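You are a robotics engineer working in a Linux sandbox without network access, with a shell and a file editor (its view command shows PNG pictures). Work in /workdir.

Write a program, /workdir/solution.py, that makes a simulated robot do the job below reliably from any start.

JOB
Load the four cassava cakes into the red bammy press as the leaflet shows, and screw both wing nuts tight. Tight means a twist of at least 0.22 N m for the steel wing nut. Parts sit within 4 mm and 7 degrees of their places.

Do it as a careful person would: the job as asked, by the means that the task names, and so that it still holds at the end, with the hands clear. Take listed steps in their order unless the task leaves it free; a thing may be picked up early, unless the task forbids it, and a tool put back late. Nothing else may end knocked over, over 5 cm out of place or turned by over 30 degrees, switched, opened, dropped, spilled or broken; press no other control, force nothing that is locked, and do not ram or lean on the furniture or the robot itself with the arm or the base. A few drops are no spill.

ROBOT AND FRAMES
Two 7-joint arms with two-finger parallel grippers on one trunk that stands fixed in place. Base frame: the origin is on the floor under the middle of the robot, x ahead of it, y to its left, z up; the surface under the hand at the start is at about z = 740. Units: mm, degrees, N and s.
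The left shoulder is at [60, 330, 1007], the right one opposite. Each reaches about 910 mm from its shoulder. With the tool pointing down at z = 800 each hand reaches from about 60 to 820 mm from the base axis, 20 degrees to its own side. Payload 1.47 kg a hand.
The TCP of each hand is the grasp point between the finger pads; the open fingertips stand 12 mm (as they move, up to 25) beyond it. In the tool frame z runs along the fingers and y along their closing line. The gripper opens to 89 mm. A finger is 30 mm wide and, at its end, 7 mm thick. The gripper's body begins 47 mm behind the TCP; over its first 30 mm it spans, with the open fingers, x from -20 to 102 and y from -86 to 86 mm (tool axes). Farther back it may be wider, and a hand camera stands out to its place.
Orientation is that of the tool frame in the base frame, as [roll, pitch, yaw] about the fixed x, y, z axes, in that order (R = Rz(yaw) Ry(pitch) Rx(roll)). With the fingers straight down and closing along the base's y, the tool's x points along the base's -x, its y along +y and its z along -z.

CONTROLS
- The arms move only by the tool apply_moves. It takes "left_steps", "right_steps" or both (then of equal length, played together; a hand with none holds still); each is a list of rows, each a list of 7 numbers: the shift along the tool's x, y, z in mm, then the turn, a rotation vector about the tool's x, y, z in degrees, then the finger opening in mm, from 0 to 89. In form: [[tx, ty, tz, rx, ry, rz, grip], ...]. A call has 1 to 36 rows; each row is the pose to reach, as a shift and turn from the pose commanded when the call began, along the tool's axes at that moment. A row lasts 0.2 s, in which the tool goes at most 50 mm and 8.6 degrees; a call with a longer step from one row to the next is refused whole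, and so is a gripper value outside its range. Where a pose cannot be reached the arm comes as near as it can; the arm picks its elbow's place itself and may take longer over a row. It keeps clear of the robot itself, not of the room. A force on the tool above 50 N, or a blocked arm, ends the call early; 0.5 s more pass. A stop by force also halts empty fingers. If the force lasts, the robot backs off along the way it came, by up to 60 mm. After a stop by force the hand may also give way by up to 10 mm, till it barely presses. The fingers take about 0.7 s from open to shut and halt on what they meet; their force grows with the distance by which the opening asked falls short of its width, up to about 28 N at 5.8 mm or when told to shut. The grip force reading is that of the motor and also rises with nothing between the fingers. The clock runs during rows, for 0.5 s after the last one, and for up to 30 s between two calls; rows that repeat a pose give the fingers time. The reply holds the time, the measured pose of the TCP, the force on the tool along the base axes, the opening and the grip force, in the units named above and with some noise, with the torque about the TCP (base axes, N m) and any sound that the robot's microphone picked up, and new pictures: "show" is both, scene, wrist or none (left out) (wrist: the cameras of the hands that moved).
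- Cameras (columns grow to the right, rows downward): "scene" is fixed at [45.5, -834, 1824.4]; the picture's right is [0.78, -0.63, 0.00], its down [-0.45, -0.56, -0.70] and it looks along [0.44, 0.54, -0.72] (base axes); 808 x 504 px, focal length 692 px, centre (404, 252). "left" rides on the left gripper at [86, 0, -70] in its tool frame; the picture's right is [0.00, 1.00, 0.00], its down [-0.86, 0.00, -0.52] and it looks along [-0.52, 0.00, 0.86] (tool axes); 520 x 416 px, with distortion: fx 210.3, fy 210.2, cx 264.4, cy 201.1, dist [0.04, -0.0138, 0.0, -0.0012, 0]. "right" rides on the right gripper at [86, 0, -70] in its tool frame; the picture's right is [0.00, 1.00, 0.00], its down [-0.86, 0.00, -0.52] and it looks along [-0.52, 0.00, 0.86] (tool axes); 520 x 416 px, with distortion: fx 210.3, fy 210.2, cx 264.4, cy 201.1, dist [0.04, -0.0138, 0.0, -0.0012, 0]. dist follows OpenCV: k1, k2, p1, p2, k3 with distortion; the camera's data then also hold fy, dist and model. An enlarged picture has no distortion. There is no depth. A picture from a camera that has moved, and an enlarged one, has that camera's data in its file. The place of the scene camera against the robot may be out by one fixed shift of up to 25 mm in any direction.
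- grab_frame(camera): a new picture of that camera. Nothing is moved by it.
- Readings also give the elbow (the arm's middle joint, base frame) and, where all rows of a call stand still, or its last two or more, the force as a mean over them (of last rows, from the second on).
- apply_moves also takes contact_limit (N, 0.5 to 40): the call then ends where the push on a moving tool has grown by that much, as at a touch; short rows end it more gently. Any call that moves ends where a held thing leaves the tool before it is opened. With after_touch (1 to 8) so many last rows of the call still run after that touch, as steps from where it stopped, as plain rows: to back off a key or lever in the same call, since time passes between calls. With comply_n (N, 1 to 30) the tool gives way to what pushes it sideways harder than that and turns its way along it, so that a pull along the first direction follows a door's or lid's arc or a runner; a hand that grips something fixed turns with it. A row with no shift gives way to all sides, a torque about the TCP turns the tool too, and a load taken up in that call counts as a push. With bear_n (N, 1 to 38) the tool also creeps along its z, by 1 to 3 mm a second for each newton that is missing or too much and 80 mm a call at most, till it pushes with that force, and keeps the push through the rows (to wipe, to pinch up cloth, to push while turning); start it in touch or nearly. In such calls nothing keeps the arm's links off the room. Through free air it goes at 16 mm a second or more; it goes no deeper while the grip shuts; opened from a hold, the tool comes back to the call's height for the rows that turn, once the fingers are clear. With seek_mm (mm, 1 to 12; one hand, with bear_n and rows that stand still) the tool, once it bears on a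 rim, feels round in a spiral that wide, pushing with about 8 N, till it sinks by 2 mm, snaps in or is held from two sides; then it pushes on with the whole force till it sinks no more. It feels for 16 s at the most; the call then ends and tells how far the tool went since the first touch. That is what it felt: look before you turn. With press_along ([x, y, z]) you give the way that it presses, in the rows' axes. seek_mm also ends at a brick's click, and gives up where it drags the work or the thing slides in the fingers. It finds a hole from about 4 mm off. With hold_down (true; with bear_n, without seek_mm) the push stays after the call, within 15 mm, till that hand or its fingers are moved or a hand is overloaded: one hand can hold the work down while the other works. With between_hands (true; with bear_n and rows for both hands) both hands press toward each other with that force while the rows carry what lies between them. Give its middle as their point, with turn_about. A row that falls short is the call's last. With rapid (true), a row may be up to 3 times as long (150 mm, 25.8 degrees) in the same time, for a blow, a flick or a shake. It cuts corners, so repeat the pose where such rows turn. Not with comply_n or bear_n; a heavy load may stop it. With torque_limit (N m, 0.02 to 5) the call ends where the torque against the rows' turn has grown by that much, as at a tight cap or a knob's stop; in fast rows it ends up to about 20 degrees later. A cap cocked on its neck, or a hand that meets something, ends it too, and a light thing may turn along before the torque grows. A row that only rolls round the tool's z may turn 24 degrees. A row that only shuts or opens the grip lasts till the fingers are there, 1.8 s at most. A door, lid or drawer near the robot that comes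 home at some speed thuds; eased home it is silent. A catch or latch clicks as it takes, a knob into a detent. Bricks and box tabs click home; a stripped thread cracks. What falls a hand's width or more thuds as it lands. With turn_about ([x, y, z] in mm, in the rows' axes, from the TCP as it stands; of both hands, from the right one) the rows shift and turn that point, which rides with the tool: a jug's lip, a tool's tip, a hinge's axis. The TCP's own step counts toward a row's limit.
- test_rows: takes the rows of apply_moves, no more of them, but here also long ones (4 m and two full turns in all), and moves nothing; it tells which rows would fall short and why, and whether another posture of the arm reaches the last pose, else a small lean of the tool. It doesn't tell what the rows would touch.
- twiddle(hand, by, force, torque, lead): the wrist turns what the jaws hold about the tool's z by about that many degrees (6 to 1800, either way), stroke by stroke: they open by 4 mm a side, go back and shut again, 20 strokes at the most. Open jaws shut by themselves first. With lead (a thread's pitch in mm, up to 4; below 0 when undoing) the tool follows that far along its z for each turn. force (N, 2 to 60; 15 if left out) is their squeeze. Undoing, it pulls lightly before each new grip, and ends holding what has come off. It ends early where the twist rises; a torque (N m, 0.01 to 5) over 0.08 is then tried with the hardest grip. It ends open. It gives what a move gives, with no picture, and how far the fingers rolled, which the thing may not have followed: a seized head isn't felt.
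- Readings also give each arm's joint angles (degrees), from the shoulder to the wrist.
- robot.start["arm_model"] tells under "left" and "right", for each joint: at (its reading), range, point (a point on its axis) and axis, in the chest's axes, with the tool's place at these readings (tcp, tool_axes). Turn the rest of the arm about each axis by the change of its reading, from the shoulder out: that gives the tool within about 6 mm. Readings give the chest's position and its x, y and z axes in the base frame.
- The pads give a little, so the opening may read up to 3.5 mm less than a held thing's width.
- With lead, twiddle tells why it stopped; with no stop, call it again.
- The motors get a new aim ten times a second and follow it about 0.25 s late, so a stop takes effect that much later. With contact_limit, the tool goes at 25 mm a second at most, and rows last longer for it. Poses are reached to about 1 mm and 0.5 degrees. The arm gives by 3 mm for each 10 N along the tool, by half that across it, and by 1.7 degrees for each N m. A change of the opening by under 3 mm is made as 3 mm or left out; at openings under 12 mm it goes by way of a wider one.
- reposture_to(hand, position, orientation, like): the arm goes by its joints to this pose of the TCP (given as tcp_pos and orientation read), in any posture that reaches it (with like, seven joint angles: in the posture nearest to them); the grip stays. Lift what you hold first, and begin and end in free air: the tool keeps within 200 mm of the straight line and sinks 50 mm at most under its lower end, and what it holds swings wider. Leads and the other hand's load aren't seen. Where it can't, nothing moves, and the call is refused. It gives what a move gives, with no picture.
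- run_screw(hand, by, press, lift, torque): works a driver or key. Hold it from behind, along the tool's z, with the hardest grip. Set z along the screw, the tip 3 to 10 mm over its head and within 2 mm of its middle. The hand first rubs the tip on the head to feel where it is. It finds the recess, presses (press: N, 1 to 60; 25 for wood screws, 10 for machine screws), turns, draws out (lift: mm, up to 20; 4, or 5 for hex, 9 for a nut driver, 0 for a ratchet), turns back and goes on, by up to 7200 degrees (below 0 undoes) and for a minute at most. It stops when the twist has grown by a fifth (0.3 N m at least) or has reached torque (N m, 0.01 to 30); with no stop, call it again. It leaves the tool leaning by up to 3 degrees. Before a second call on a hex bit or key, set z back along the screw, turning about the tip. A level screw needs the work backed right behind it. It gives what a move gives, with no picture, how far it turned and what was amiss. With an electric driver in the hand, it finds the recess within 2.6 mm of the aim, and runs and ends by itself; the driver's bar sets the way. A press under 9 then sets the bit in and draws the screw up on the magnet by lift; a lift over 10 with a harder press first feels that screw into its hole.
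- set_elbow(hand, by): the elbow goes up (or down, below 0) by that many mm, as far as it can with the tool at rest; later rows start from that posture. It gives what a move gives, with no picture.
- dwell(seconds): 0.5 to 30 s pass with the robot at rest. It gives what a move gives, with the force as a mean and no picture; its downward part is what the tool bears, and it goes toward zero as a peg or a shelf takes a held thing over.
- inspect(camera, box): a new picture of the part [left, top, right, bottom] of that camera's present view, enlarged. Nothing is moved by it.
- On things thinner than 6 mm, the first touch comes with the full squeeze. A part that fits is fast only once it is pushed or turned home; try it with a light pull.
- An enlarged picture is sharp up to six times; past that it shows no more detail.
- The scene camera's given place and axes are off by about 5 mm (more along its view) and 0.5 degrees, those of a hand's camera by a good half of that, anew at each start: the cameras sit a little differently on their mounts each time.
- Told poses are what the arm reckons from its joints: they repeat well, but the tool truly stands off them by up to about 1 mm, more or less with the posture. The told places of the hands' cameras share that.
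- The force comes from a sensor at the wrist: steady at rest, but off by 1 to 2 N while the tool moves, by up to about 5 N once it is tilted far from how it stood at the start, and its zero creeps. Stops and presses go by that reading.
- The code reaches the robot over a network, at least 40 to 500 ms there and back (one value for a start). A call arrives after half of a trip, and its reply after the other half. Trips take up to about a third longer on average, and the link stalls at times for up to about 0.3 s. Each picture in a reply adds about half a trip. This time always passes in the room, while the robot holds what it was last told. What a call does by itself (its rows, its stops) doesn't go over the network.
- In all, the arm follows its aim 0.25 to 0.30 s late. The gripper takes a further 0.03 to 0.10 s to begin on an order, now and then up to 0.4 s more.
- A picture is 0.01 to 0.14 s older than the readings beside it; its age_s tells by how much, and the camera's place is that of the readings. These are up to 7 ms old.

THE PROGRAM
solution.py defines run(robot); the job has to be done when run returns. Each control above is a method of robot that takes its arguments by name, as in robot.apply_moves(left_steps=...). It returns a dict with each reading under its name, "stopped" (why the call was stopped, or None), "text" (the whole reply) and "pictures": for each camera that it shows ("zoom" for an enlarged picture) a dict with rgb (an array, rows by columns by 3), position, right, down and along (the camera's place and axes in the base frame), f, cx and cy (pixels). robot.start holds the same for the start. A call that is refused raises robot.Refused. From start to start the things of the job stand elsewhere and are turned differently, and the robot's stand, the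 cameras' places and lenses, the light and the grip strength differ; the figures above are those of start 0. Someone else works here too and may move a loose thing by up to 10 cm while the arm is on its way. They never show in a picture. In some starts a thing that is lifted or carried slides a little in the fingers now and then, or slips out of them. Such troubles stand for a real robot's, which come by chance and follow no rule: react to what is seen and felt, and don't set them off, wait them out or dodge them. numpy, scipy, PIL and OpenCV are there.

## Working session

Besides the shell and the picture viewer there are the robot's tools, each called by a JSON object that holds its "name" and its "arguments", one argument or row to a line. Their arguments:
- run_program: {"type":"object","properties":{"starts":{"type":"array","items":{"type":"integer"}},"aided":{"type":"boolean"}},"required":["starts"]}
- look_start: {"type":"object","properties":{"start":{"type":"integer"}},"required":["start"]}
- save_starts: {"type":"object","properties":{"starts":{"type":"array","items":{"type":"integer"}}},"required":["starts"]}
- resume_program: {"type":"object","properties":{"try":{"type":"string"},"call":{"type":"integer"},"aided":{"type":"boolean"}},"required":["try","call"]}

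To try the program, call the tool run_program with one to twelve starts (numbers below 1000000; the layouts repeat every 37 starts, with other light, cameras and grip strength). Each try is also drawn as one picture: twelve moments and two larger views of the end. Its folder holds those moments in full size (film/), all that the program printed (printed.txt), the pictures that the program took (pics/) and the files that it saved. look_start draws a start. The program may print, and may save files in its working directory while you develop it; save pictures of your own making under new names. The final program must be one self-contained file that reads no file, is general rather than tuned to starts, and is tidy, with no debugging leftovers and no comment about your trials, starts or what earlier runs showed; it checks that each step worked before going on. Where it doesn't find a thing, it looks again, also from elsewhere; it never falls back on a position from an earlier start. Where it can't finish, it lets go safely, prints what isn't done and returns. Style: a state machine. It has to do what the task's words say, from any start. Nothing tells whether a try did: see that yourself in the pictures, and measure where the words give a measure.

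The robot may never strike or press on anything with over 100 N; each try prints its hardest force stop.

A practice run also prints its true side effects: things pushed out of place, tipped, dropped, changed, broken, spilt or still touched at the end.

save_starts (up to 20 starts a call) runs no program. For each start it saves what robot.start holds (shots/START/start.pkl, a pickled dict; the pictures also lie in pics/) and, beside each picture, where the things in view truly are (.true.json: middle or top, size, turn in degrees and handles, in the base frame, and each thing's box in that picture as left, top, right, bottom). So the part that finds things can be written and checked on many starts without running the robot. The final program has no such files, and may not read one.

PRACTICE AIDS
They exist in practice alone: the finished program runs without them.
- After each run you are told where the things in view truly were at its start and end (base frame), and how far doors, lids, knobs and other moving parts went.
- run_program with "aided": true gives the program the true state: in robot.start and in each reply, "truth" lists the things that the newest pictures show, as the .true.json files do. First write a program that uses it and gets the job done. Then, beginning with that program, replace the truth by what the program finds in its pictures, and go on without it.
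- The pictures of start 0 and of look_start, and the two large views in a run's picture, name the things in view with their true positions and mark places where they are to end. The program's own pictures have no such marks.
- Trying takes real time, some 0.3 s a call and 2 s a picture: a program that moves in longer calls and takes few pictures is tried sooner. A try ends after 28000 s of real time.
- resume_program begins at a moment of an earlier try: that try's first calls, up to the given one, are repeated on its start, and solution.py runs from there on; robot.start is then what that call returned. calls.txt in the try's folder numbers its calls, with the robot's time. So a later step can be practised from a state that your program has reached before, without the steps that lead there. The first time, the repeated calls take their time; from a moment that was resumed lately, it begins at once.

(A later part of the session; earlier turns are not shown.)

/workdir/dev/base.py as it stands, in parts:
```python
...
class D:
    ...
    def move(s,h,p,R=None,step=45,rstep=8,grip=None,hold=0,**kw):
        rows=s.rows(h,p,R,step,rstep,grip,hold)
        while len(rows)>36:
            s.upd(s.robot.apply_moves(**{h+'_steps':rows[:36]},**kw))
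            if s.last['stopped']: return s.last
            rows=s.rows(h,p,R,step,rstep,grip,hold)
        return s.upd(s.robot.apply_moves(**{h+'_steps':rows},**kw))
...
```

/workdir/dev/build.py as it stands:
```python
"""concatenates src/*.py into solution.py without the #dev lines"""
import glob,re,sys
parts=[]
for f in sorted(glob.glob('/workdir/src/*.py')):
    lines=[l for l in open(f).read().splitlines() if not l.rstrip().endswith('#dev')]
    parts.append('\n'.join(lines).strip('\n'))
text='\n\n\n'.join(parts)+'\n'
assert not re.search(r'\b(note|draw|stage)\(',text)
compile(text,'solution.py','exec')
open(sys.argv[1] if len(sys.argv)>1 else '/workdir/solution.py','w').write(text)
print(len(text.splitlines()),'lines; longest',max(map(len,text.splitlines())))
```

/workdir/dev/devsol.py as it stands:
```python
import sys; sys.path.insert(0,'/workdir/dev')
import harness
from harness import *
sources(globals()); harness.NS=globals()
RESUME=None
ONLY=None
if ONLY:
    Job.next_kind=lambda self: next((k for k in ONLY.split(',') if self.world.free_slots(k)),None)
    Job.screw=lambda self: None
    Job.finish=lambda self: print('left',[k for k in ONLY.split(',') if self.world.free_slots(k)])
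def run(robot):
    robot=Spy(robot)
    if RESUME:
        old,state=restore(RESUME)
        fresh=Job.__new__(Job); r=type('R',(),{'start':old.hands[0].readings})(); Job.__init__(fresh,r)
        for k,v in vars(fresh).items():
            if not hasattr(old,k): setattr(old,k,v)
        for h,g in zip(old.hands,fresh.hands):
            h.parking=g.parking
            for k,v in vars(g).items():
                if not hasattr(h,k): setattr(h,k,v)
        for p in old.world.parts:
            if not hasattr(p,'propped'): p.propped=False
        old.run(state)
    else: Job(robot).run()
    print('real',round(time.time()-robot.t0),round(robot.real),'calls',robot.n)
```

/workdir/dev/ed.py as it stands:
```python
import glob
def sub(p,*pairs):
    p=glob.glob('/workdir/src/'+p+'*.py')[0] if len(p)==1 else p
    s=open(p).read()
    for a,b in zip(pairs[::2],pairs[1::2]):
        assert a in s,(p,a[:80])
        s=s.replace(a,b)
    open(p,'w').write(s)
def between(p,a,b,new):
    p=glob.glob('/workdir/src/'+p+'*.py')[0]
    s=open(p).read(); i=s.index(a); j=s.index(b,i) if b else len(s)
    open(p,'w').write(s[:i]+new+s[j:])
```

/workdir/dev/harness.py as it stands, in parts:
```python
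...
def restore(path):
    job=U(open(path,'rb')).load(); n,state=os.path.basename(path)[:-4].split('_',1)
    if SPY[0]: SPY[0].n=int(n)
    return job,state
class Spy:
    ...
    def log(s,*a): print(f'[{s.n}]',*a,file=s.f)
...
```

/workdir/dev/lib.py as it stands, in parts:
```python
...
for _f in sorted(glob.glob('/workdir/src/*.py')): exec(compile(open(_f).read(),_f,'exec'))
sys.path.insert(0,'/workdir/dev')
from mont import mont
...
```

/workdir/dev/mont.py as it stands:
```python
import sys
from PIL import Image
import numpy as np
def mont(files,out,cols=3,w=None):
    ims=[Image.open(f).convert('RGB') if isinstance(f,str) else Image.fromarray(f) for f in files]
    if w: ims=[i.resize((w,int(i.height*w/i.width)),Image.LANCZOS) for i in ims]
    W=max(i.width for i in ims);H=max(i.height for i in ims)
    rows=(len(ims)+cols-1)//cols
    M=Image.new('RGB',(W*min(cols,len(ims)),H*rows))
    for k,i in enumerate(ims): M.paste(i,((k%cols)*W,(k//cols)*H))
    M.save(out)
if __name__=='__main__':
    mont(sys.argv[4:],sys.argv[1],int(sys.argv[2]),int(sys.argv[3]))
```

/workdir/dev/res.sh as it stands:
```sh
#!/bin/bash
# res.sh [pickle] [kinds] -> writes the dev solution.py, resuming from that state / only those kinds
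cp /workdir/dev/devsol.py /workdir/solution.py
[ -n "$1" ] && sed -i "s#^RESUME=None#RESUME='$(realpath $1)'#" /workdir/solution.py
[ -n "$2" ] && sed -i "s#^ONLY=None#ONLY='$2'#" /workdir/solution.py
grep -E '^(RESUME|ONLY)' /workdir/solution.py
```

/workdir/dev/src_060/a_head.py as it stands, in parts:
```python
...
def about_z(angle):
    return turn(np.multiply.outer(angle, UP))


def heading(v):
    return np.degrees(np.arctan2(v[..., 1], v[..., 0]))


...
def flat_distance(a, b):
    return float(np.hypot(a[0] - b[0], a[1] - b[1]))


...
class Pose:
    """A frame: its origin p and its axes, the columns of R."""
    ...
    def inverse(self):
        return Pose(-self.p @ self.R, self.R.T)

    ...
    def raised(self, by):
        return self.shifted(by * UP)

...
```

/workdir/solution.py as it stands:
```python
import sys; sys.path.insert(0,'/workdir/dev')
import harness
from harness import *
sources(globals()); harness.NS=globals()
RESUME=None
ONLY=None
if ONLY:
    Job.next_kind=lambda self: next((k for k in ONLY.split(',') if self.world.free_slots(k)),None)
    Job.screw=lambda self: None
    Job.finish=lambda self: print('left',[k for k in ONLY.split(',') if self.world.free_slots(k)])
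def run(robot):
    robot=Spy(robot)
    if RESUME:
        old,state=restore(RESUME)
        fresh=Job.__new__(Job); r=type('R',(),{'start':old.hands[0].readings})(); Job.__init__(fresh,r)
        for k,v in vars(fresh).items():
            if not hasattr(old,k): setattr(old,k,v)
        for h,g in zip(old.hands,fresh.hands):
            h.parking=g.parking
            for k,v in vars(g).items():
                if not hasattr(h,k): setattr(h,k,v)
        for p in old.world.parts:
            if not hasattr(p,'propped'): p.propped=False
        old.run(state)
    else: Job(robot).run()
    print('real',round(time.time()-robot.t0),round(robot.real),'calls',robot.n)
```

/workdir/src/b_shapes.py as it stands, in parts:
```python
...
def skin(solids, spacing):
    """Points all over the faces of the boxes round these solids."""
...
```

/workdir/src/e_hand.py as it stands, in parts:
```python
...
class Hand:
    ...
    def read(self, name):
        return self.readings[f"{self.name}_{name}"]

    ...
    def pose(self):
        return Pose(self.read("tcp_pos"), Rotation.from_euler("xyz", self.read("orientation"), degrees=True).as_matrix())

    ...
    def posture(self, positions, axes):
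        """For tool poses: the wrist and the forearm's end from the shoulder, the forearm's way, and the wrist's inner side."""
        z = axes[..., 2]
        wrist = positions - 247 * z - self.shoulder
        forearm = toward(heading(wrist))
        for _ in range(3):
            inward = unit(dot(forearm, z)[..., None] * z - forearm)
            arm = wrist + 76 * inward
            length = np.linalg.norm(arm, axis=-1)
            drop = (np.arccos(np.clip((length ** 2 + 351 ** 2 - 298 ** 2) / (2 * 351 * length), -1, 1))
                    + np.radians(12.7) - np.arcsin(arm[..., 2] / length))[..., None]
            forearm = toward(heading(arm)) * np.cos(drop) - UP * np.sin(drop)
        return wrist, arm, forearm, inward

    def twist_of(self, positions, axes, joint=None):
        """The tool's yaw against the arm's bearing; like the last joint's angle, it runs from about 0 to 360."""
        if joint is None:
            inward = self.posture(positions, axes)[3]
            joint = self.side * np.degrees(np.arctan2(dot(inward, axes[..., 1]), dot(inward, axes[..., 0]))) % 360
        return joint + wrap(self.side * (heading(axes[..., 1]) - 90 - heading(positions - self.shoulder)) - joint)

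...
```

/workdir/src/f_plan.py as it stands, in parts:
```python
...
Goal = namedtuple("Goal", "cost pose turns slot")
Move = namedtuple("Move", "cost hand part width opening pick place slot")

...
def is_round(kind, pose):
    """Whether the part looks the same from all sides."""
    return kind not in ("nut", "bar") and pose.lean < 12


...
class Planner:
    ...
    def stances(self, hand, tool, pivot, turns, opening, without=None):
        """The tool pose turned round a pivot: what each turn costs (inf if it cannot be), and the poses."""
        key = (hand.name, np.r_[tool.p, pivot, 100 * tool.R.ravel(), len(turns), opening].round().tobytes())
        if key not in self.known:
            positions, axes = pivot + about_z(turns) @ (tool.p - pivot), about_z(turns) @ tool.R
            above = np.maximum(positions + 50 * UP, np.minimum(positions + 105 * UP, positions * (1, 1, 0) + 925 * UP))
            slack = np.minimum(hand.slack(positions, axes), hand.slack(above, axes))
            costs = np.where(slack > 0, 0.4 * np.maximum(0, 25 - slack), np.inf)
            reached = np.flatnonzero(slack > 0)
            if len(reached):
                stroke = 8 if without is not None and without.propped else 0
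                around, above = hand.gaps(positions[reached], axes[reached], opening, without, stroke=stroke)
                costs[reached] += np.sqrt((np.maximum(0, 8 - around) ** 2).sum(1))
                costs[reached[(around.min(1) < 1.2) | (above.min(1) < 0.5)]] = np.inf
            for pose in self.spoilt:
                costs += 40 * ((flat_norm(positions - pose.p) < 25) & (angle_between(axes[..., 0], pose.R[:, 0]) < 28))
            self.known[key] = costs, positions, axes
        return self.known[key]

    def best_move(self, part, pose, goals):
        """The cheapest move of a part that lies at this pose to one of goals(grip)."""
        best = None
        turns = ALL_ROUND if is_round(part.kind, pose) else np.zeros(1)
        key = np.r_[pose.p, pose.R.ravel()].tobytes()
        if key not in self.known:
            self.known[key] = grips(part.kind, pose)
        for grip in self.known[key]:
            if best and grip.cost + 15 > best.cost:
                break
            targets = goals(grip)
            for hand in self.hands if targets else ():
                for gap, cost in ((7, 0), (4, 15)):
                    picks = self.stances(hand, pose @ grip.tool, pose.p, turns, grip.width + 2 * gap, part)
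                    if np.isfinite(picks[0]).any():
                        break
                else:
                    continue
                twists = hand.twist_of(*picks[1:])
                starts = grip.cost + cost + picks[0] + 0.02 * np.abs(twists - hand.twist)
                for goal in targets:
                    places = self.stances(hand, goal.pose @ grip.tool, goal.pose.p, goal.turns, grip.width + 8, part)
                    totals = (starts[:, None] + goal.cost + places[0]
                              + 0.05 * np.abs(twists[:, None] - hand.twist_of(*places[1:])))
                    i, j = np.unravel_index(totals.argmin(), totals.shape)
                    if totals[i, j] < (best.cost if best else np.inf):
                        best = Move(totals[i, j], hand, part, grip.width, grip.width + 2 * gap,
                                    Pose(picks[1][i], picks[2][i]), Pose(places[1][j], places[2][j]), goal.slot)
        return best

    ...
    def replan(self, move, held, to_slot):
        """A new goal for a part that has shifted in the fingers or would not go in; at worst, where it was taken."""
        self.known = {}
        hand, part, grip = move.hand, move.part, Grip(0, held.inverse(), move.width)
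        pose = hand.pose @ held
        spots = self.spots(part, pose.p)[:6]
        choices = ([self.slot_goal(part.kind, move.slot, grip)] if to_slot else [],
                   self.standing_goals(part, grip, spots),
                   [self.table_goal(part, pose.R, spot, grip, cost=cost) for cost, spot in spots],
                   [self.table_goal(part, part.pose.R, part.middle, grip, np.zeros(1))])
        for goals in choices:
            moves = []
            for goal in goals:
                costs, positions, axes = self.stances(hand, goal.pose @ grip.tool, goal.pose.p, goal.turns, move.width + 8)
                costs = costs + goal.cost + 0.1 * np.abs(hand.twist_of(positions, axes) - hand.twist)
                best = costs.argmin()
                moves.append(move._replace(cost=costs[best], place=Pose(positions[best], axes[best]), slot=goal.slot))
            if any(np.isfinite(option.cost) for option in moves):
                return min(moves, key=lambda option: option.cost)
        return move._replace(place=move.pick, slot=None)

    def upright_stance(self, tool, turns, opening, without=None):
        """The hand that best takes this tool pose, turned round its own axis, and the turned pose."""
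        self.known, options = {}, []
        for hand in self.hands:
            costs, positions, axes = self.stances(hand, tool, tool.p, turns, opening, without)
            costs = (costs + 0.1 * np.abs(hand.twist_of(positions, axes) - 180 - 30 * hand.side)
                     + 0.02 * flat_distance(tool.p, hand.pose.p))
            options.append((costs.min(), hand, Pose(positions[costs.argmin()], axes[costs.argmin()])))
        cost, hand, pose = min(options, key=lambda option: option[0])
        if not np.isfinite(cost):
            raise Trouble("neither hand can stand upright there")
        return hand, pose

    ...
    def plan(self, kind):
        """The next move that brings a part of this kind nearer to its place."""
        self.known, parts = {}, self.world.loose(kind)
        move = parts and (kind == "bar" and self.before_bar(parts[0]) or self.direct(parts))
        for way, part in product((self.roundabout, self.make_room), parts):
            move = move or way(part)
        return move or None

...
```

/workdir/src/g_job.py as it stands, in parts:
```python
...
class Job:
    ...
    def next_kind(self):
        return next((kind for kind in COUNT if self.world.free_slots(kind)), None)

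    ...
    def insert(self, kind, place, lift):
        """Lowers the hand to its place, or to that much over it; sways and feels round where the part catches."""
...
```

```bash
cd /workdir && python - <<'E'
import sys; sys.path.insert(0,'/workdir/dev')
from ed import *
sub('f','Move = namedtuple(','Stances = namedtuple("Stances", "costs positions axes twists")\nMove = namedtuple(',
'self.known[key] = costs, positions, axes\n','self.known[key] = Stances(costs, positions, axes, hand.twist_of(positions, axes))\n',
'''                    if np.isfinite(picks[0]).any():''','''                    if np.isfinite(picks.costs).any():''',
'''                twists = hand.twist_of(*picks[1:])
                starts = grip.cost + cost + picks[0] + 0.02 * np.abs(twists - hand.twist)
''','''                starts = grip.cost + cost + picks.costs + 0.02 * np.abs(picks.twists - hand.twist)
''',
'''                    totals = (starts[:, None] + goal.cost + places[0]
                              + 0.05 * np.abs(twists[:, None] - hand.twist_of(*places[1:])))
''','''                    totals = starts[:, None] + goal.cost + places.costs + 0.05 * np.abs(picks.twists[:, None] - places.twists)
''',
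'''                                    Pose(picks[1][i], picks[2][i]), Pose(places[1][j], places[2][j]), goal.slot)''',
'''                                    Pose(picks.positions[i], picks.axes[i]),
                                    Pose(places.positions[j], places.axes[j]), goal.slot)''',
'''                costs, positions, axes = self.stances(hand, goal.pose @ grip.tool, goal.pose.p, goal.turns, move.width + 8)
                costs = costs + goal.cost + 0.1 * np.abs(hand.twist_of(positions, axes) - hand.twist)
                best = costs.argmin()
                moves.append(move._replace(cost=costs[best], place=Pose(positions[best], axes[best]), slot=goal.slot))
''','''                places = self.stances(hand, goal.pose @ grip.tool, goal.pose.p, goal.turns, move.width + 8)
                costs = places.costs + goal.cost + 0.1 * np.abs(places.twists - hand.twist)
                place = Pose(places.positions[costs.argmin()], places.axes[costs.argmin()])
                moves.append(move._replace(cost=costs.min(), place=place, slot=goal.slot))
''',
'''            costs, positions, axes = self.stances(hand, tool, tool.p, turns, opening, without)
            costs = (costs + 0.1 * np.abs(hand.twist_of(positions, axes) - 180 - 30 * hand.side)
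                     + 0.02 * flat_distance(tool.p, hand.pose.p))
''','''            costs, positions, axes, twists = self.stances(hand, tool, tool.p, turns, opening, without)
            costs = costs + 0.1 * np.abs(twists - 180 - 30 * hand.side) + 0.02 * flat_distance(tool.p, hand.pose.p)
''')
E
grep -n "stances(" src/*.py dev/hook*.py; python dev/build.py && python dev/lint.py; cat > /tmp/t7.py <<'E'
"""all planned pick->place ways over many saved states: does a way exist?"""
import sys,re; sys.path.insert(0,'/workdir/dev')
from lib import *
import lib
from multiprocessing import Pool
lib.note=lambda *a:None
def one(f):
    job,_=harness.restore(f); out=[]
    for p in job.world.parts:
        if not hasattr(p,'propped'): p.propped=False
    kind=job.next_kind()
    if not kind: return out
    for rep in range(3):
        t=time.time(); m=job.planner.plan(kind); t=time.time()-t
        if not m: break
        h=m.hand; job.planner.spoilt.append(m.pick)
        class H(Hand):
            twist=property(lambda s: s.twist_of(m.pick.p,m.pick.R))
        g=H.__new__(H); g.__dict__.update(h.__dict__)
        held=m.pick.inverse()@ (m.part.pose if not is_round(m.part.kind,m.part.pose) else Pose(m.part.pose.p,about_z(heading(m.pick.R[:,1])-90)))
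        foot=(m.place@held).p[2]; goal=m.place.raised(50 if m.slot is None else RIM[m.part.kind]+26-foot)
        old=list(job.world.parts); job.world.parts=[p for p in old if p is not m.part]
        try: g.way(m.pick,goal,m.width,held(skin(m.part.shape.solids,12))); ok=True
        except NoWay: ok=False
        job.world.parts=old
        out.append((ok,f,rep,m.part.kind,round(m.part.pose.lean),round(float(g.twist)),round(float(h.twist_of(goal.p,goal.R))),round(180-m.place.lean),t))
    return out
if __name__=='__main__':
    fs=[]
    for R in sorted(glob.glob('runs/06[15]_*')+glob.glob('runs/056_*')):
        L=open(R+'/log.txt').read()
        for m in re.finditer(r'\[(\d+)\] # move (\w+) \w+ (\w+)',L):
            f=f'{R}/st/{int(m[1]):03d}_choose.pkl'
            if m[3]=='None' and os.path.exists(f) and '7012' not in R and '7021' not in R and '6009' not in R: fs.append(f)
    print(len(fs))
    res=sum(Pool(os.cpu_count()).map(one,fs,1),[])
    print(len(res),'ok',sum(r[0] for r in res),'plan time',np.percentile([r[-1] for r in res],[50,90,100]))
    for r in res:
        if not r[0]: print(r[1:-1])
E
nproc; timeout 560 python /tmp/t7.py
```

```text
src/f_plan.py:126:    def stances(self, hand, tool, pivot, turns, opening, without=None):
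src/f_plan.py:158:                    picks = self.stances(hand, pose @ grip.tool, pose.p, turns, grip.width + 2 * gap, part)
src/f_plan.py:165:                    places = self.stances(hand, goal.pose @ grip.tool, goal.pose.p, goal.turns, grip.width + 8, part)
src/f_plan.py:229:                places = self.stances(hand, goal.pose @ grip.tool, goal.pose.p, goal.turns, move.width + 8)
src/f_plan.py:241:            costs, positions, axes, twists = self.stances(hand, tool, tool.p, turns, opening, without)
2253 lines; longest 127
unused __call__
unused __matmul__
[1075, 1495] []
2
94
282 ok 282 plan time [ 2.26  7.99 19.58]
```

```bash
cd /workdir && python - <<'E'
import sys; sys.path.insert(0,'/workdir/dev')
from ed import *
sub('e','"""For tool poses: the wrist and the forearm\'s end from the shoulder, the forearm\'s way, and the wrist\'s inner side."""',
'"""For tool poses: the wrist and the forearm\'s end (from the shoulder), the forearm\'s way, the wrist\'s inside."""')
sub('f','''                    totals = starts[:, None] + goal.cost + places.costs + 0.05 * np.abs(picks.twists[:, None] - places.twists)
''','''                    totals = (starts[:, None] + goal.cost + places.costs
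                              + 0.05 * np.abs(picks.twists[:, None] - places.twists))
''')
E
python dev/build.py && python dev/lint.py; dev/res.sh runs/065_start8018/st/282_fetch.pkl
```

```text
2254 lines; longest 125
unused __call__
unused __matmul__
[] []
RESUME='/workdir/runs/065_start8018/st/282_fetch.pkl'
ONLY=None
```

{"name": "resume_program", "arguments": {
  "try": "065_start8018",
  "call": 282,
  "aided": true
}}

```text
start 8018: the program ran to its end; ended at 1088 s after 189 calls; force stops 0; side effects: none; picture: runs/066_start8018/film.png
truly, at the start (base frame, mm): press ring middle [622.0, 154.0, 758.0], turned 35.0 degrees; cassava cake middle [607.0, -588.0, 755.0], turned -101.0 degrees; wooden plunger middle [464.0, -14.0, 760.0], turned -16.0 degrees; press ring middle [674.0, -64.0, 758.0], turned -36.0 degrees; cassava cake middle [592.0, -666.0, 755.0], turned -101.0 degrees; wooden plunger middle [683.0, -247.0, 760.0], turned -93.0 degrees; press ring middle [391.0, 63.0, 758.0], turned 136.0 degrees; cassava cake middle [686.0, -603.0, 755.0], turned -101.0 degrees; wooden plunger middle [671.0, -346.0, 760.0], turned -101.0 degrees; press ring middle [545.0, 36.0, 758.0], turned 153.0 degrees; cassava cake middle [670.0, -682.0, 755.0], turned -101.0 degrees; wooden plunger middle [707.0, -406.0, 760.0], turned -78.0 degrees; press bar middle [467.0, -245.0, 749.0], turned -105.0 degrees; steel wing nut middle [591.0, -37.0, 749.0], turned 123.0 degrees; steel wing nut middle [534.0, -477.0, 749.0], turned 52.0 degrees
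truly, at the end (base frame, mm): press ring middle [593.0, -184.0, 778.0], turned 33.0 degrees; wooden plunger middle [595.0, -249.0, 802.0], turned -47.0 degrees; press ring middle [594.0, -315.0, 778.0], turned -50.0 degrees; wooden plunger middle [593.0, -183.0, 802.0], turned -84.0 degrees; press ring middle [594.0, -249.0, 778.0], turned 91.0 degrees; wooden plunger middle [595.0, -382.0, 802.0], turned -90.0 degrees; press ring middle [594.0, -382.0, 778.0], turned 113.0 degrees; wooden plunger middle [594.0, -315.0, 802.0], turned -68.0 degrees; press bar middle [593.0, -284.0, 831.0], turned -90.0 degrees; steel wing nut middle [593.0, -436.0, 851.0], turned 147.0 degrees; steel wing nut middle [593.0, -130.0, 851.0], turned 39.0 degrees; leaflet middle [871.0, -273.0, 873.0], turned -84.0 degrees
The press is loaded and both nuts are tight.
real 461 454 calls 471
```

```bash
cd /workdir; rm -rf dev/src_066; cp -r src dev/src_066; dev/res.sh
```

```text
RESUME=None
ONLY=None
```

{"name": "run_program", "arguments": {
  "starts": [8029,8031,8032,8034,8035,8001,8002,8004,8005,8006,8008,8009],
  "aided": true
}}

```text
start 8029: the program ran to its end; ended at 925 s after 445 calls; force stops 0; side effects: none; picture: runs/067_start8029/film.png
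truly, at the start (base frame, mm): press ring middle [602.0, 244.0, 758.0], turned 135.0 degrees; cassava cake middle [616.0, -384.0, 755.0], turned -90.0 degrees; wooden plunger middle [659.0, 132.0, 760.0], turned -44.0 degrees; press ring middle [437.0, 197.0, 758.0], turned -73.0 degrees; cassava cake middle [616.0, -464.0, 755.0], turned -90.0 degrees; wooden plunger middle [722.0, -33.0, 760.0], turned -78.0 degrees; press ring middle [707.0, 251.0, 758.0], turned 71.0 degrees; cassava cake middle [696.0, -384.0, 755.0], turned -90.0 degrees; wooden plunger middle [711.0, -121.0, 760.0], turned -113.0 degrees; press ring middle [498.0, 281.0, 758.0], turned -44.0 degrees; cassava cake middle [696.0, -464.0, 755.0], turned -90.0 degrees; wooden plunger middle [673.0, -193.0, 760.0], turned -79.0 degrees; press bar middle [467.0, -141.0, 749.0], turned -91.0 degrees; steel wing nut middle [728.0, 122.0, 751.0], turned -105.0 degrees; steel wing nut middle [708.0, -256.0, 751.0], turned -90.0 degrees
truly, at the end (base frame, mm): press ring middle [594.0, 28.0, 778.0], turned 115.0 degrees; wooden plunger middle [594.0, 28.0, 802.0], turned -55.0 degrees; press ring middle [594.0, -170.0, 778.0], turned -114.0 degrees; wooden plunger middle [595.0, -169.0, 802.0], turned -78.0 degrees; press ring middle [593.0, -103.0, 778.0], turned 45.0 degrees; wooden plunger middle [593.0, -103.0, 802.0], turned -98.0 degrees; press ring middle [593.0, -37.0, 778.0], turned -74.0 degrees; wooden plunger middle [592.0, -38.0, 802.0], turned -59.0 degrees; press bar middle [593.0, -70.0, 831.0], turned -90.0 degrees; steel wing nut middle [593.0, 82.0, 851.0], turned 176.0 degrees; steel wing nut middle [593.0, -224.0, 851.0], turned -79.0 degrees; leaflet middle [892.0, -71.0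, 873.0], turned -90.0 degrees
The press is loaded and both nuts are tight.
real 1053 986 calls 445

start 8031: the program ran to its end; ended at 1144 s after 498 calls; force stops 0; side effects: none; picture: runs/067_start8031/film.png
truly, at the start (base frame, mm): press ring middle [418.0, 190.0, 758.0], turned -44.0 degrees; cassava cake middle [559.0, -435.0, 755.0], turned -118.0 degrees; wooden plunger middle [686.0, 30.0, 760.0], turned -91.0 degrees; press ring middle [502.0, 79.0, 758.0], turned -72.0 degrees; cassava cake middle [522.0, -506.0, 755.0], turned -118.0 degrees; wooden plunger middle [744.0, 118.0, 760.0], turned -21.0 degrees; press ring middle [573.0, 273.0, 758.0], turned -170.0 degrees; cassava cake middle [630.0, -473.0, 755.0], turned -118.0 degrees; wooden plunger middle [740.0, -115.0, 760.0], turned -59.0 degrees; press ring middle [681.0, 169.0, 758.0], turned 145.0 degrees; cassava cake middle [593.0, -543.0, 755.0], turned -118.0 degrees; wooden plunger middle [709.0, -286.0, 760.0], turned -95.0 degrees; press bar middle [429.0, -227.0, 749.0], turned 86.0 degrees; steel wing nut middle [759.0, 192.0, 749.0], turned -41.0 degrees; steel wing nut middle [674.0, -346.0, 751.0], turned -72.0 degrees
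truly, at the end (base frame, mm): press ring middle [592.0, -174.0, 778.0], turned -83.0 degrees; cassava cake middle [593.0, -109.0, 771.0], turned -69.0 degrees; wooden plunger middle [592.0, -43.0, 802.0], turned -103.0 degrees; press ring middle [592.0, -241.0, 778.0], turned -102.0 degrees; wooden plunger middle [592.0, -108.0, 802.0], turned -42.0 degrees; press ring middle [592.0, -108.0, 778.0], turned 160.0 degrees; cassava cake middle [593.0, -41.0, 771.0], turned -66.0 degrees; wooden plunger middle [592.0, -174.0, 802.0], turned -59.0 degrees; press ring middle [592.0, -43.0, 778.0], turned 128.0 degrees; wooden plunger middle [592.0, -241.0, 802.0], turned -95.0 degrees; press bar middle [593.0, -142.0, 831.0], turned 90.0 degrees; steel wing nut middle [593.0, 12.0, 851.0], turned -126.0 degrees; steel wing nut middle [593.0, -294.0, 851.0], turned -6.0 degrees; leaflet middle [892.0, -141.0, 873.0], turned -90.0 degrees
Step 'carry' did not work out: stopped in row 9 (right hand): the held thing left the tool; the commanded pose is now the measured one
Step 'fetch' did not work out: the fingers missed the cake
The press is loaded and both nuts are tight.
real 1301 1175 calls 498

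start 8032: the program ran to its end; ended at 932 s after 465 calls; force stops 0; side effects: none; picture: runs/067_start8032/film.png
truly, at the start (base frame, mm): press ring middle [480.0, 267.0, 758.0], turned 132.0 degrees; cassava cake middle [550.0, -336.0, 755.0], turned -84.0 degrees; wooden plunger middle [676.0, 87.0, 760.0], turned -75.0 degrees; press ring middle [563.0, 172.0, 758.0], turned -3.0 degrees; cassava cake middle [558.0, -416.0, 755.0], turned -84.0 degrees; wooden plunger middle [723.0, -26.0, 760.0], turned -61.0 degrees; press ring middle [605.0, 254.0, 758.0], turned 123.0 degrees; cassava cake middle [630.0, -328.0, 755.0], turned -84.0 degrees; wooden plunger middle [675.0, -95.0, 760.0], turned -78.0 degrees; press ring middle [764.0, 204.0, 758.0], turned -32.0 degrees; cassava cake middle [638.0, -408.0, 755.0], turned -84.0 degrees; wooden plunger middle [679.0, -198.0, 760.0], turned -78.0 degrees; press bar middle [473.0, 5.0, 749.0], turned -72.0 degrees; steel wing nut middle [826.0, 306.0, 749.0], turned -84.0 degrees; steel wing nut middle [737.0, -274.0, 751.0], turned -75.0 degrees
truly, at the end (base frame, mm): press ring middle [593.0, 29.0, 778.0], turned 111.0 degrees; cassava cake middle [594.0, -170.0, 771.0], turned -63.0 degrees; wooden plunger middle [594.0, 29.0, 802.0], turned -83.0 degrees; press ring middle [592.0, -37.0, 778.0], turned -22.0 degrees; wooden plunger middle [592.0, -37.0, 802.0], turned -61.0 degrees; press ring middle [592.0, -104.0, 778.0], turned 97.0 degrees; cassava cake middle [591.0, 28.0, 771.0], turned -47.0 degrees; wooden plunger middle [592.0, -170.0, 802.0], turned -78.0 degrees; press ring middle [592.0, -170.0, 778.0], turned -61.0 degrees; wooden plunger middle [592.0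, -103.0, 802.0], turned -68.0 degrees; press bar middle [594.0, -70.0, 831.0], turned -90.0 degrees; steel wing nut middle [593.0, 82.0, 852.0], turned -60.0 degrees; steel wing nut middle [593.0, -224.0, 851.0], turned -32.0 degrees; leaflet middle [892.0, -71.0, 873.0], turned -90.0 degrees; blue enamel tray middle [594.0, -372.0, 746.0], turned -84.0 degrees
Step 'carry' did not work out: stopped in row 17 (right hand): the held thing left the tool; the commanded pose is now the measured one
Step 'carry' did not work out: stopped in row 5 (left hand): the held thing left the tool; the commanded pose is now the measured one
The press is loaded and both nuts are tight.
real 1106 1005 calls 465

start 8034: the program ran to its end; ended at 1134 s after 468 calls; force stops 0; side effects: none; picture: runs/067_start8034/film.png
truly, at the start (base frame, mm): press ring middle [676.0, 221.0, 758.0], turned -105.0 degrees; cassava cake middle [628.0, -384.0, 755.0], turned -116.0 degrees; wooden plunger middle [627.0, 286.0, 760.0], turned -138.0 degrees; press ring middle [651.0, 88.0, 758.0], turned 52.0 degrees; cassava cake middle [593.0, -456.0, 755.0], turned -116.0 degrees; wooden plunger middle [775.0, 67.0, 760.0], turned -129.0 degrees; press ring middle [725.0, 125.0, 758.0], turned 136.0 degrees; cassava cake middle [700.0, -418.0, 755.0], turned -116.0 degrees; wooden plunger middle [759.0, -19.0, 760.0], turned -80.0 degrees; press ring middle [455.0, 233.0, 758.0], turned -39.0 degrees; cassava cake middle [665.0, -491.0, 755.0], turned -116.0 degrees; wooden plunger middle [735.0, -276.0, 760.0], turned -98.0 degrees; press bar middle [531.0, -95.0, 749.0], turned -88.0 degrees; steel wing nut middle [616.0, 166.0, 749.0], turned 62.0 degrees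; steel wing nut middle [767.0, -341.0, 751.0], turned -91.0 degrees
truly, at the end (base frame, mm): press ring middle [665.0, -42.0, 778.0], turned -130.0 degrees; cassava cake middle [664.0, -110.0, 771.0], turned -92.0 degrees; wooden plunger middle [665.0, -43.0, 802.0], turned -170.0 degrees; press ring middle [664.0, -174.0, 778.0], turned 33.0 degrees; wooden plunger middle [663.0, -109.0, 802.0], turned -148.0 degrees; press ring middle [664.0, -109.0, 778.0], turned 117.0 degrees; cassava cake middle [663.0, -242.0, 771.0], turned -97.0 degrees; wooden plunger middle [664.0, -241.0, 802.0], turned -62.0 degrees; press ring middle [664.0, -241.0, 778.0], turned -85.0 degrees; wooden plunger middle [665.0, -174.0, 802.0], turned -83.0 degrees; press bar middle [663.0, -141.0, 831.0], turned -90.0 degrees; steel wing nut middle [664.0, 12.0, 851.0], turned -164.0 degrees; steel wing nut middle [664.0, -294.0, 852.0], turned 174.0 degrees; leaflet middle [962.0, -141.0, 873.0], turned -90.0 degrees
Step 'fetch' did not work out: the fingers missed the ring
Step 'carry' did not work out: stopped in row 5 (right hand): the held thing left the tool; the commanded pose is now the measured one
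The press is loaded and both nuts are tight.
real 1293 1152 calls 468

start 8035: the program ran to its end; ended at 960 s after 431 calls; force stops 0; side effects: none; picture: runs/067_start8035/film.png
truly, at the start (base frame, mm): press ring middle [373.0, 29.0, 758.0], turned 83.0 degrees; cassava cake middle [620.0, -506.0, 755.0], turned -99.0 degrees; wooden plunger middle [821.0, 106.0, 760.0], turned 81.0 degrees; press ring middle [608.0, 23.0, 758.0], turned -157.0 degrees; cassava cake middle [607.0, -585.0, 755.0], turned -99.0 degrees; wooden plunger middle [664.0, -310.0, 760.0], turned -77.0 degrees; press ring middle [594.0, 246.0, 758.0], turned -137.0 degrees; cassava cake middle [699.0, -519.0, 755.0], turned -99.0 degrees; wooden plunger middle [714.0, -135.0, 760.0], turned -65.0 degrees; press ring middle [685.0, 68.0, 758.0], turned 16.0 degrees; cassava cake middle [686.0, -598.0, 755.0], turned -99.0 degrees; wooden plunger middle [677.0, -56.0, 760.0], turned -94.0 degrees; press bar middle [467.0, -306.0, 749.0], turned 111.0 degrees; steel wing nut middle [486.0, -147.0, 749.0], turned -169.0 degrees; steel wing nut middle [717.0, -405.0, 751.0], turned -93.0 degrees
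truly, at the end (base frame, mm): press ring middle [592.0, -245.0, 778.0], turned 44.0 degrees; wooden plunger middle [591.0, -246.0, 802.0], turned 51.0 degrees; press ring middle [593.0, -311.0, 778.0], turned 173.0 degrees; wooden plunger middle [594.0, -113.0, 802.0], turned -58.0 degrees; press ring middle [594.0, -114.0, 778.0], turned -167.0 degrees; cassava cake middle [595.0, -311.0, 771.0], turned -78.0 degrees; wooden plunger middle [594.0, -179.0, 802.0], turned -63.0 degrees; press ring middle [593.0, -179.0, 778.0], turned -4.0 degrees; cassava cake middle [593.0, -246.0, 771.0], turned -65.0 degrees; wooden plunger middle [593.0, -310.0, 802.0], turned -115.0 degrees; press bar middle [593.0, -212.0, 831.0], turned 90.0 degrees; steel wing nut middle [593.0, -59.0, 851.0], turned 144.0 degrees; steel wing nut middle [593.0, -365.0, 851.0], turned -38.0 degrees; leaflet middle [892.0, -212.0, 873.0], turned -90.0 degrees
The press is loaded and both nuts are tight.
real 1091 984 calls 431

start 8001: the program ran to its end; ended at 1179 s after 522 calls; force stops 0; side effects: none; picture: runs/067_start8001/film.png
truly, at the start (base frame, mm): press ring middle [556.0, 304.0, 758.0], turned 85.0 degrees; cassava cake middle [576.0, -426.0, 755.0], turned -66.0 degrees; wooden plunger middle [508.0, 120.0, 760.0], turned -107.0 degrees; press ring middle [608.0, 234.0, 758.0], turned 50.0 degrees; cassava cake middle [609.0, -499.0, 755.0], turned -66.0 degrees; wooden plunger middle [726.0, -59.0, 760.0], turned -106.0 degrees; press ring middle [668.0, 298.0, 758.0], turned 38.0 degrees; cassava cake middle [649.0, -393.0, 755.0], turned -66.0 degrees; wooden plunger middle [520.0, -227.0, 760.0], turned 120.0 degrees; press ring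 middle [704.0, 78.0, 758.0], turned -157.0 degrees; cassava cake middle [682.0, -466.0, 755.0], turned -66.0 degrees; wooden plunger middle [704.0, -230.0, 760.0], turned -95.0 degrees; press bar middle [441.0, -100.0, 749.0], turned 74.0 degrees; steel wing nut middle [683.0, 210.0, 749.0], turned -55.0 degrees; steel wing nut middle [749.0, -318.0, 749.0], turned 107.0 degrees
truly, at the end (base frame, mm): press ring middle [629.0, -7.0, 778.0], turned 51.0 degrees; wooden plunger middle [630.0, -72.0, 802.0], turned -126.0 degrees; press ring middle [629.0, -204.0, 778.0], turned 49.0 degrees; cassava cake middle [629.0, -205.0, 771.0], turned -44.0 degrees; wooden plunger middle [629.0, -7.0, 802.0], turned -96.0 degrees; press ring middle [629.0, -139.0, 778.0], turned 8.0 degrees; cassava cake middle [629.0, -73.0, 771.0], turned -40.0 degrees; wooden plunger middle [629.0, -204.0, 802.0], turned 120.0 degrees; press ring middle [629.0, -72.0, 778.0], turned 153.0 degrees; cassava cake middle [631.0, -139.0, 771.0], turned -35.0 degrees; wooden plunger middle [630.0, -139.0, 802.0], turned -86.0 degrees; press bar middle [628.0, -107.0, 831.0], turned 90.0 degrees; steel wing nut middle [628.0, -259.0, 852.0], turned 31.0 degrees; steel wing nut middle [628.0, 47.0, 851.0], turned 47.0 degrees; leaflet middle [929.0, -90.0, 873.0], turned -91.0 degrees
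Step 'carry' did not work out: stopped in row 6 (left hand): the held thing left the tool; the commanded pose is now the measured one
Step 'carry' did not work out: stopped in row 29 (right hand): the held thing left the tool; the commanded pose is now the measured one
The press is loaded and both nuts are tight.
real 1344 1189 calls 522

start 8002: the program ran to its end; ended at 1008 s after 491 calls; force stops 0; side effects: none; picture: runs/067_start8002/film.png
truly, at the start (base frame, mm): press ring middle [574.0, -19.0, 758.0], turned 105.0 degrees; cassava cake middle [551.0, -499.0, 755.0], turned -90.0 degrees; wooden plunger middle [735.0, -90.0, 760.0], turned -85.0 degrees; press ring middle [540.0, 117.0, 758.0], turned 165.0 degrees; cassava cake middle [551.0, -579.0, 755.0], turned -90.0 degrees; wooden plunger middle [781.0, -161.0, 760.0], turned -115.0 degrees; press ring middle [749.0, 190.0, 758.0], turned -51.0 degrees; cassava cake middle [631.0, -500.0, 755.0], turned -90.0 degrees; wooden plunger middle [754.0, -237.0, 760.0], turned -81.0 degrees; press ring middle [791.0, 18.0, 758.0], turned -78.0 degrees; cassava cake middle [631.0, -580.0, 755.0], turned -90.0 degrees; wooden plunger middle [769.0, -324.0, 760.0], turned -90.0 degrees; press bar middle [484.0, -138.0, 749.0], turned -57.0 degrees; steel wing nut middle [628.0, 148.0, 749.0], turned 72.0 degrees; steel wing nut middle [778.0, -399.0, 751.0], turned -123.0 degrees
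truly, at the end (base frame, mm): press ring middle [665.0, -311.0, 778.0], turned 75.0 degrees; wooden plunger middle [665.0, -180.0, 802.0], turned -95.0 degrees; press ring middle [665.0, -245.0, 778.0], turned 125.0 degrees; wooden plunger middle [665.0, -311.0, 802.0], turned -145.0 degrees; press ring middle [664.0, -179.0, 778.0], turned -133.0 degrees; wooden plunger middle [664.0, -245.0, 802.0], turned -82.0 degrees; press ring middle [665.0, -113.0, 778.0], turned -65.0 degrees; wooden plunger middle [666.0, -113.0, 802.0], turned -69.0 degrees; press bar middle [663.0, -212.0, 831.0], turned -90.0 degrees; steel wing nut middle [664.0, -59.0, 851.0], turned -103.0 degrees; steel wing nut middle [664.0, -365.0, 851.0], turned -6.0 degrees; leaflet middle [962.0, -212.0, 873.0], turned -90.0 degrees
Step 'fetch' did not work out: the fingers missed the ring
The press is loaded and both nuts are tight.
real 1136 1038 calls 491

start 8004: the program ran to its end; ended at 928 s after 455 calls; force stops 0; side effects: none; picture: runs/067_start8004/film.png
truly, at the start (base frame, mm): press ring middle [463.0, 174.0, 758.0], turned 41.0 degrees; cassava cake middle [529.0, -509.0, 755.0], turned -109.0 degrees; wooden plunger middle [664.0, -49.0, 760.0], turned -81.0 degrees; press ring middle [441.0, 62.0, 758.0], turned -56.0 degrees; cassava cake middle [504.0, -585.0, 755.0], turned -109.0 degrees; wooden plunger middle [675.0, -151.0, 760.0], turned -62.0 degrees; press ring middle [666.0, 145.0, 758.0], turned -111.0 degrees; cassava cake middle [605.0, -534.0, 755.0], turned -109.0 degrees; wooden plunger middle [721.0, -240.0, 760.0], turned -70.0 degrees; press ring middle [626.0, 40.0, 758.0], turned -43.0 degrees; cassava cake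 middle [579.0, -610.0, 755.0], turned -109.0 degrees; wooden plunger middle [669.0, -313.0, 760.0], turned -78.0 degrees; press bar middle [465.0, -233.0, 749.0], turned -100.0 degrees; steel wing nut middle [717.0, -4.0, 749.0], turned 65.0 degrees; steel wing nut middle [718.0, -396.0, 751.0], turned -82.0 degrees
truly, at the end (base frame, mm): press ring middle [593.0, -245.0, 778.0], turned 1.0 degrees; wooden plunger middle [593.0, -312.0, 802.0], turned -110.0 degrees; press ring middle [593.0, -179.0, 778.0], turned -85.0 degrees; wooden plunger middle [595.0, -113.0, 802.0], turned -52.0 degrees; press ring middle [594.0, -113.0, 778.0], turned -131.0 degrees; cassava cake middle [592.0, -245.0, 771.0], turned -90.0 degrees; wooden plunger middle [594.0, -245.0, 802.0], turned -70.0 degrees; press ring middle [593.0, -312.0, 778.0], turned -72.0 degrees; wooden plunger middle [594.0, -178.0, 802.0], turned -69.0 degrees; press bar middle [592.0, -213.0, 831.0], turned -90.0 degrees; steel wing nut middle [593.0, -365.0, 851.0], turned 133.0 degrees; steel wing nut middle [593.0, -59.0, 851.0], turned -113.0 degrees; leaflet middle [892.0, -212.0, 873.0], turned -90.0 degrees
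Step 'carry' did not work out: stopped in row 18 (right hand): the held thing left the tool; the commanded pose is now the measured one
The press is loaded and both nuts are tight.
real 1112 1019 calls 455

start 8005: the program ran to its end; ended at 1038 s after 483 calls; force stops 0; side effects: none; picture: runs/067_start8005/film.png
truly, at the start (base frame, mm): press ring middle [553.0, 128.0, 758.0], turned 90.0 degrees; cassava cake middle [695.0, -472.0, 755.0], turned -73.0 degrees; wooden plunger middle [764.0, 28.0, 760.0], turned 131.0 degrees; press ring middle [707.0, 274.0, 758.0], turned 65.0 degrees; cassava cake middle [718.0, -549.0, 755.0], turned -73.0 degrees; wooden plunger middle [748.0, 179.0, 760.0], turned 32.0 degrees; press ring middle [611.0, 208.0, 758.0], turned 18.0 degrees; cassava cake middle [771.0, -449.0, 755.0], turned -73.0 degrees; wooden plunger middle [781.0, -100.0, 760.0], turned -74.0 degrees; press ring middle [677.0, 69.0, 758.0], turned 77.0 degrees; cassava cake middle [795.0, -525.0, 755.0], turned -73.0 degrees; wooden plunger middle [743.0, -236.0, 760.0], turned -112.0 degrees; press bar middle [532.0, -153.0, 749.0], turned -89.0 degrees; steel wing nut middle [854.0, 146.0, 749.0], turned 38.0 degrees; steel wing nut middle [779.0, -326.0, 751.0], turned -90.0 degrees
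truly, at the end (base frame, mm): press ring middle [662.0, -174.0, 778.0], turned 58.0 degrees; cassava cake middle [665.0, -42.0, 771.0], turned -31.0 degrees; wooden plunger middle [664.0, -109.0, 802.0], turned 121.0 degrees; press ring middle [665.0, -109.0, 778.0], turned 35.0 degrees; wooden plunger middle [664.0, -41.0, 802.0], turned 12.0 degrees; press ring middle [663.0, -241.0, 778.0], turned -71.0 degrees; cassava cake middle [664.0, -175.0, 771.0], turned -40.0 degrees; wooden plunger middle [662.0, -174.0, 802.0], turned -83.0 degrees; press ring middle [663.0, -42.0, 778.0], turned 98.0 degrees; cassava cake middle [666.0, -109.0, 771.0], turned -38.0 degrees; wooden plunger middle [662.0, -240.0, 802.0], turned -121.0 degrees; press bar middle [664.0, -142.0, 831.0], turned -90.0 degrees; steel wing nut middle [664.0, 12.0, 852.0], turned -30.0 degrees; steel wing nut middle [664.0, -294.0, 851.0], turned 140.0 degrees; leaflet middle [961.0, -139.0, 873.0], turned -90.0 degrees
The press is loaded and both nuts are tight.
real 1225 1081 calls 483

start 8006: the program ran to its end; ended at 1135 s after 490 calls; force stops 0; side effects: none; picture: runs/067_start8006/film.png
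truly, at the start (base frame, mm): press ring middle [713.0, 216.0, 758.0], turned -165.0 degrees; cassava cake middle [570.0, -549.0, 755.0], turned -73.0 degrees; wooden plunger middle [536.0, 49.0, 760.0], turned 29.0 degrees; press ring middle [402.0, 27.0, 758.0], turned 123.0 degrees; cassava cake middle [593.0, -625.0, 755.0], turned -73.0 degrees; wooden plunger middle [667.0, -91.0, 760.0], turned -104.0 degrees; press ring middle [554.0, 149.0, 758.0], turned -126.0 degrees; cassava cake middle [647.0, -526.0, 755.0], turned -73.0 degrees; wooden plunger middle [700.0, -243.0, 760.0], turned -60.0 degrees; press ring middle [702.0, 23.0, 758.0], turned -84.0 degrees; cassava cake middle [670.0, -602.0, 755.0], turned -73.0 degrees; wooden plunger middle [676.0, -334.0, 760.0], turned -121.0 degrees; press bar middle [439.0, -228.0, 749.0], turned 65.0 degrees; steel wing nut middle [768.0, 100.0, 749.0], turned 128.0 degrees; steel wing nut middle [495.0, -471.0, 749.0], turned -128.0 degrees
truly, at the end (base frame, mm): press ring middle [594.0, -113.0, 778.0], turned 163.0 degrees; cassava cake middle [595.0, -312.0, 771.0], turned -46.0 degrees; wooden plunger middle [595.0, -112.0, 802.0], turned 9.0 degrees; press ring middle [594.0, -178.0, 778.0], turned 91.0 degrees; wooden plunger middle [594.0, -245.0, 802.0], turned -114.0 degrees; press ring middle [594.0, -245.0, 778.0], turned -166.0 degrees; cassava cake middle [592.0, -245.0, 771.0], turned -38.0 degrees; wooden plunger middle [595.0, -179.0, 802.0], turned -49.0 degrees; press ring middle [594.0, -312.0, 778.0], turned -147.0 degrees; cassava cake middle [593.0, -179.0, 771.0], turned -35.0 degrees; wooden plunger middle [595.0, -313.0, 802.0], turned -121.0 degrees; press bar middle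 [594.0, -212.0, 831.0], turned 90.0 degrees; steel wing nut middle [593.0, -365.0, 851.0], turned 65.0 degrees; steel wing nut middle [593.0, -59.0, 851.0], turned -133.0 degrees; leaflet middle [892.0, -212.0, 873.0], turned -90.0 degrees
Step 'fetch' did not work out: the fingers missed the nut
The press is loaded and both nuts are tight.
real 1193 1085 calls 490

start 8008: the program ran to its end; ended at 1110 s after 498 calls; force stops 0; side effects: none; picture: runs/067_start8008/film.png
truly, at the start (base frame, mm): press ring middle [616.0, 221.0, 758.0], turned -129.0 degrees; cassava cake middle [539.0, -430.0, 755.0], turned -90.0 degrees; wooden plunger middle [716.0, 129.0, 760.0], turned -85.0 degrees; press ring middle [627.0, 102.0, 758.0], turned -137.0 degrees; cassava cake middle [539.0, -510.0, 755.0], turned -90.0 degrees; wooden plunger middle [758.0, -49.0, 760.0], turned -114.0 degrees; press ring middle [722.0, 269.0, 758.0], turned 44.0 degrees; cassava cake middle [619.0, -430.0, 755.0], turned -90.0 degrees; wooden plunger middle [741.0, -177.0, 760.0], turned -52.0 degrees; press ring middle [545.0, 167.0, 758.0], turned 44.0 degrees; cassava cake middle [619.0, -510.0, 755.0], turned -90.0 degrees; wooden plunger middle [778.0, -266.0, 760.0], turned -104.0 degrees; press bar middle [451.0, -42.0, 749.0], turned -101.0 degrees; steel wing nut middle [776.0, 64.0, 751.0], turned -115.0 degrees; steel wing nut middle [778.0, -409.0, 749.0], turned -83.0 degrees
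truly, at the end (base frame, mm): press ring middle [665.0, -42.0, 778.0], turned -149.0 degrees; wooden plunger middle [665.0, -43.0, 802.0], turned -106.0 degrees; press ring middle [663.0, -240.0, 778.0], turned 175.0 degrees; wooden plunger middle [662.0, -240.0, 802.0], turned -134.0 degrees; press ring middle [663.0, -108.0, 778.0], turned 14.0 degrees; cassava cake middle [664.0, -109.0, 771.0], turned -60.0 degrees; wooden plunger middle [662.0, -109.0, 802.0], turned -42.0 degrees; press ring middle [664.0, -174.0, 778.0], turned -5.0 degrees; wooden plunger middle [664.0, -174.0, 802.0], turned -95.0 degrees; press bar middle [663.0, -142.0, 831.0], turned -90.0 degrees; steel wing nut middle [664.0, 12.0, 851.0], turned 107.0 degrees; steel wing nut middle [664.0, -294.0, 851.0], turned 97.0 degrees; leaflet middle [962.0, -141.0, 873.0], turned -90.0 degrees
Step 'fetch' did not work out: the fingers missed the plunger
The press is loaded and both nuts are tight.
real 1240 1110 calls 498

start 8009: the program ran to its end; ended at 1136 s after 491 calls; force stops 0; side effects: none; picture: runs/067_start8009/film.png
truly, at the start (base frame, mm): press ring middle [710.0, 321.0, 758.0], turned 110.0 degrees; cassava cake middle [504.0, -376.0, 755.0], turned -124.0 degrees; wooden plunger middle [569.0, 94.0, 760.0], turned -120.0 degrees; press ring middle [655.0, 186.0, 758.0], turned -64.0 degrees; cassava cake middle [459.0, -442.0, 755.0], turned -124.0 degrees; wooden plunger middle [645.0, 68.0, 760.0], turned 145.0 degrees; press ring middle [748.0, 245.0, 758.0], turned 138.0 degrees; cassava cake middle [570.0, -420.0, 755.0], turned -124.0 degrees; wooden plunger middle [664.0, -202.0, 760.0], turned -102.0 degrees; press ring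 middle [452.0, 48.0, 758.0], turned 125.0 degrees; cassava cake middle [525.0, -487.0, 755.0], turned -124.0 degrees; wooden plunger middle [702.0, -261.0, 760.0], turned -91.0 degrees; press bar middle [412.0, -185.0, 749.0], turned -116.0 degrees; steel wing nut middle [507.0, 264.0, 749.0], turned -31.0 degrees; steel wing nut middle [685.0, -329.0, 749.0], turned 128.0 degrees
truly, at the end (base frame, mm): press ring middle [593.0, -109.0, 778.0], turned 70.0 degrees; wooden plunger middle [594.0, -173.0, 802.0], turned -140.0 degrees; press ring middle [592.0, -41.0, 778.0], turned -85.0 degrees; wooden plunger middle [594.0, -110.0, 802.0], turned 135.0 degrees; press ring middle [594.0, -174.0, 778.0], turned 103.0 degrees; wooden plunger middle [593.0, -41.0, 802.0], turned -80.0 degrees; press ring middle [594.0, -240.0, 778.0], turned 93.0 degrees; wooden plunger middle [595.0, -240.0, 802.0], turned -81.0 degrees; press bar middle [594.0, -142.0, 831.0], turned -90.0 degrees; steel wing nut middle [593.0, -294.0, 851.0], turned 27.0 degrees; steel wing nut middle [593.0, 12.0, 851.0], turned 140.0 degrees; leaflet middle [892.0, -141.0, 873.0], turned -90.0 degrees; blue enamel tray middle [514.0, -431.0, 746.0], turned -124.0 degrees
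The press is loaded and both nuts are tight.
real 1227 1112 calls 491
```

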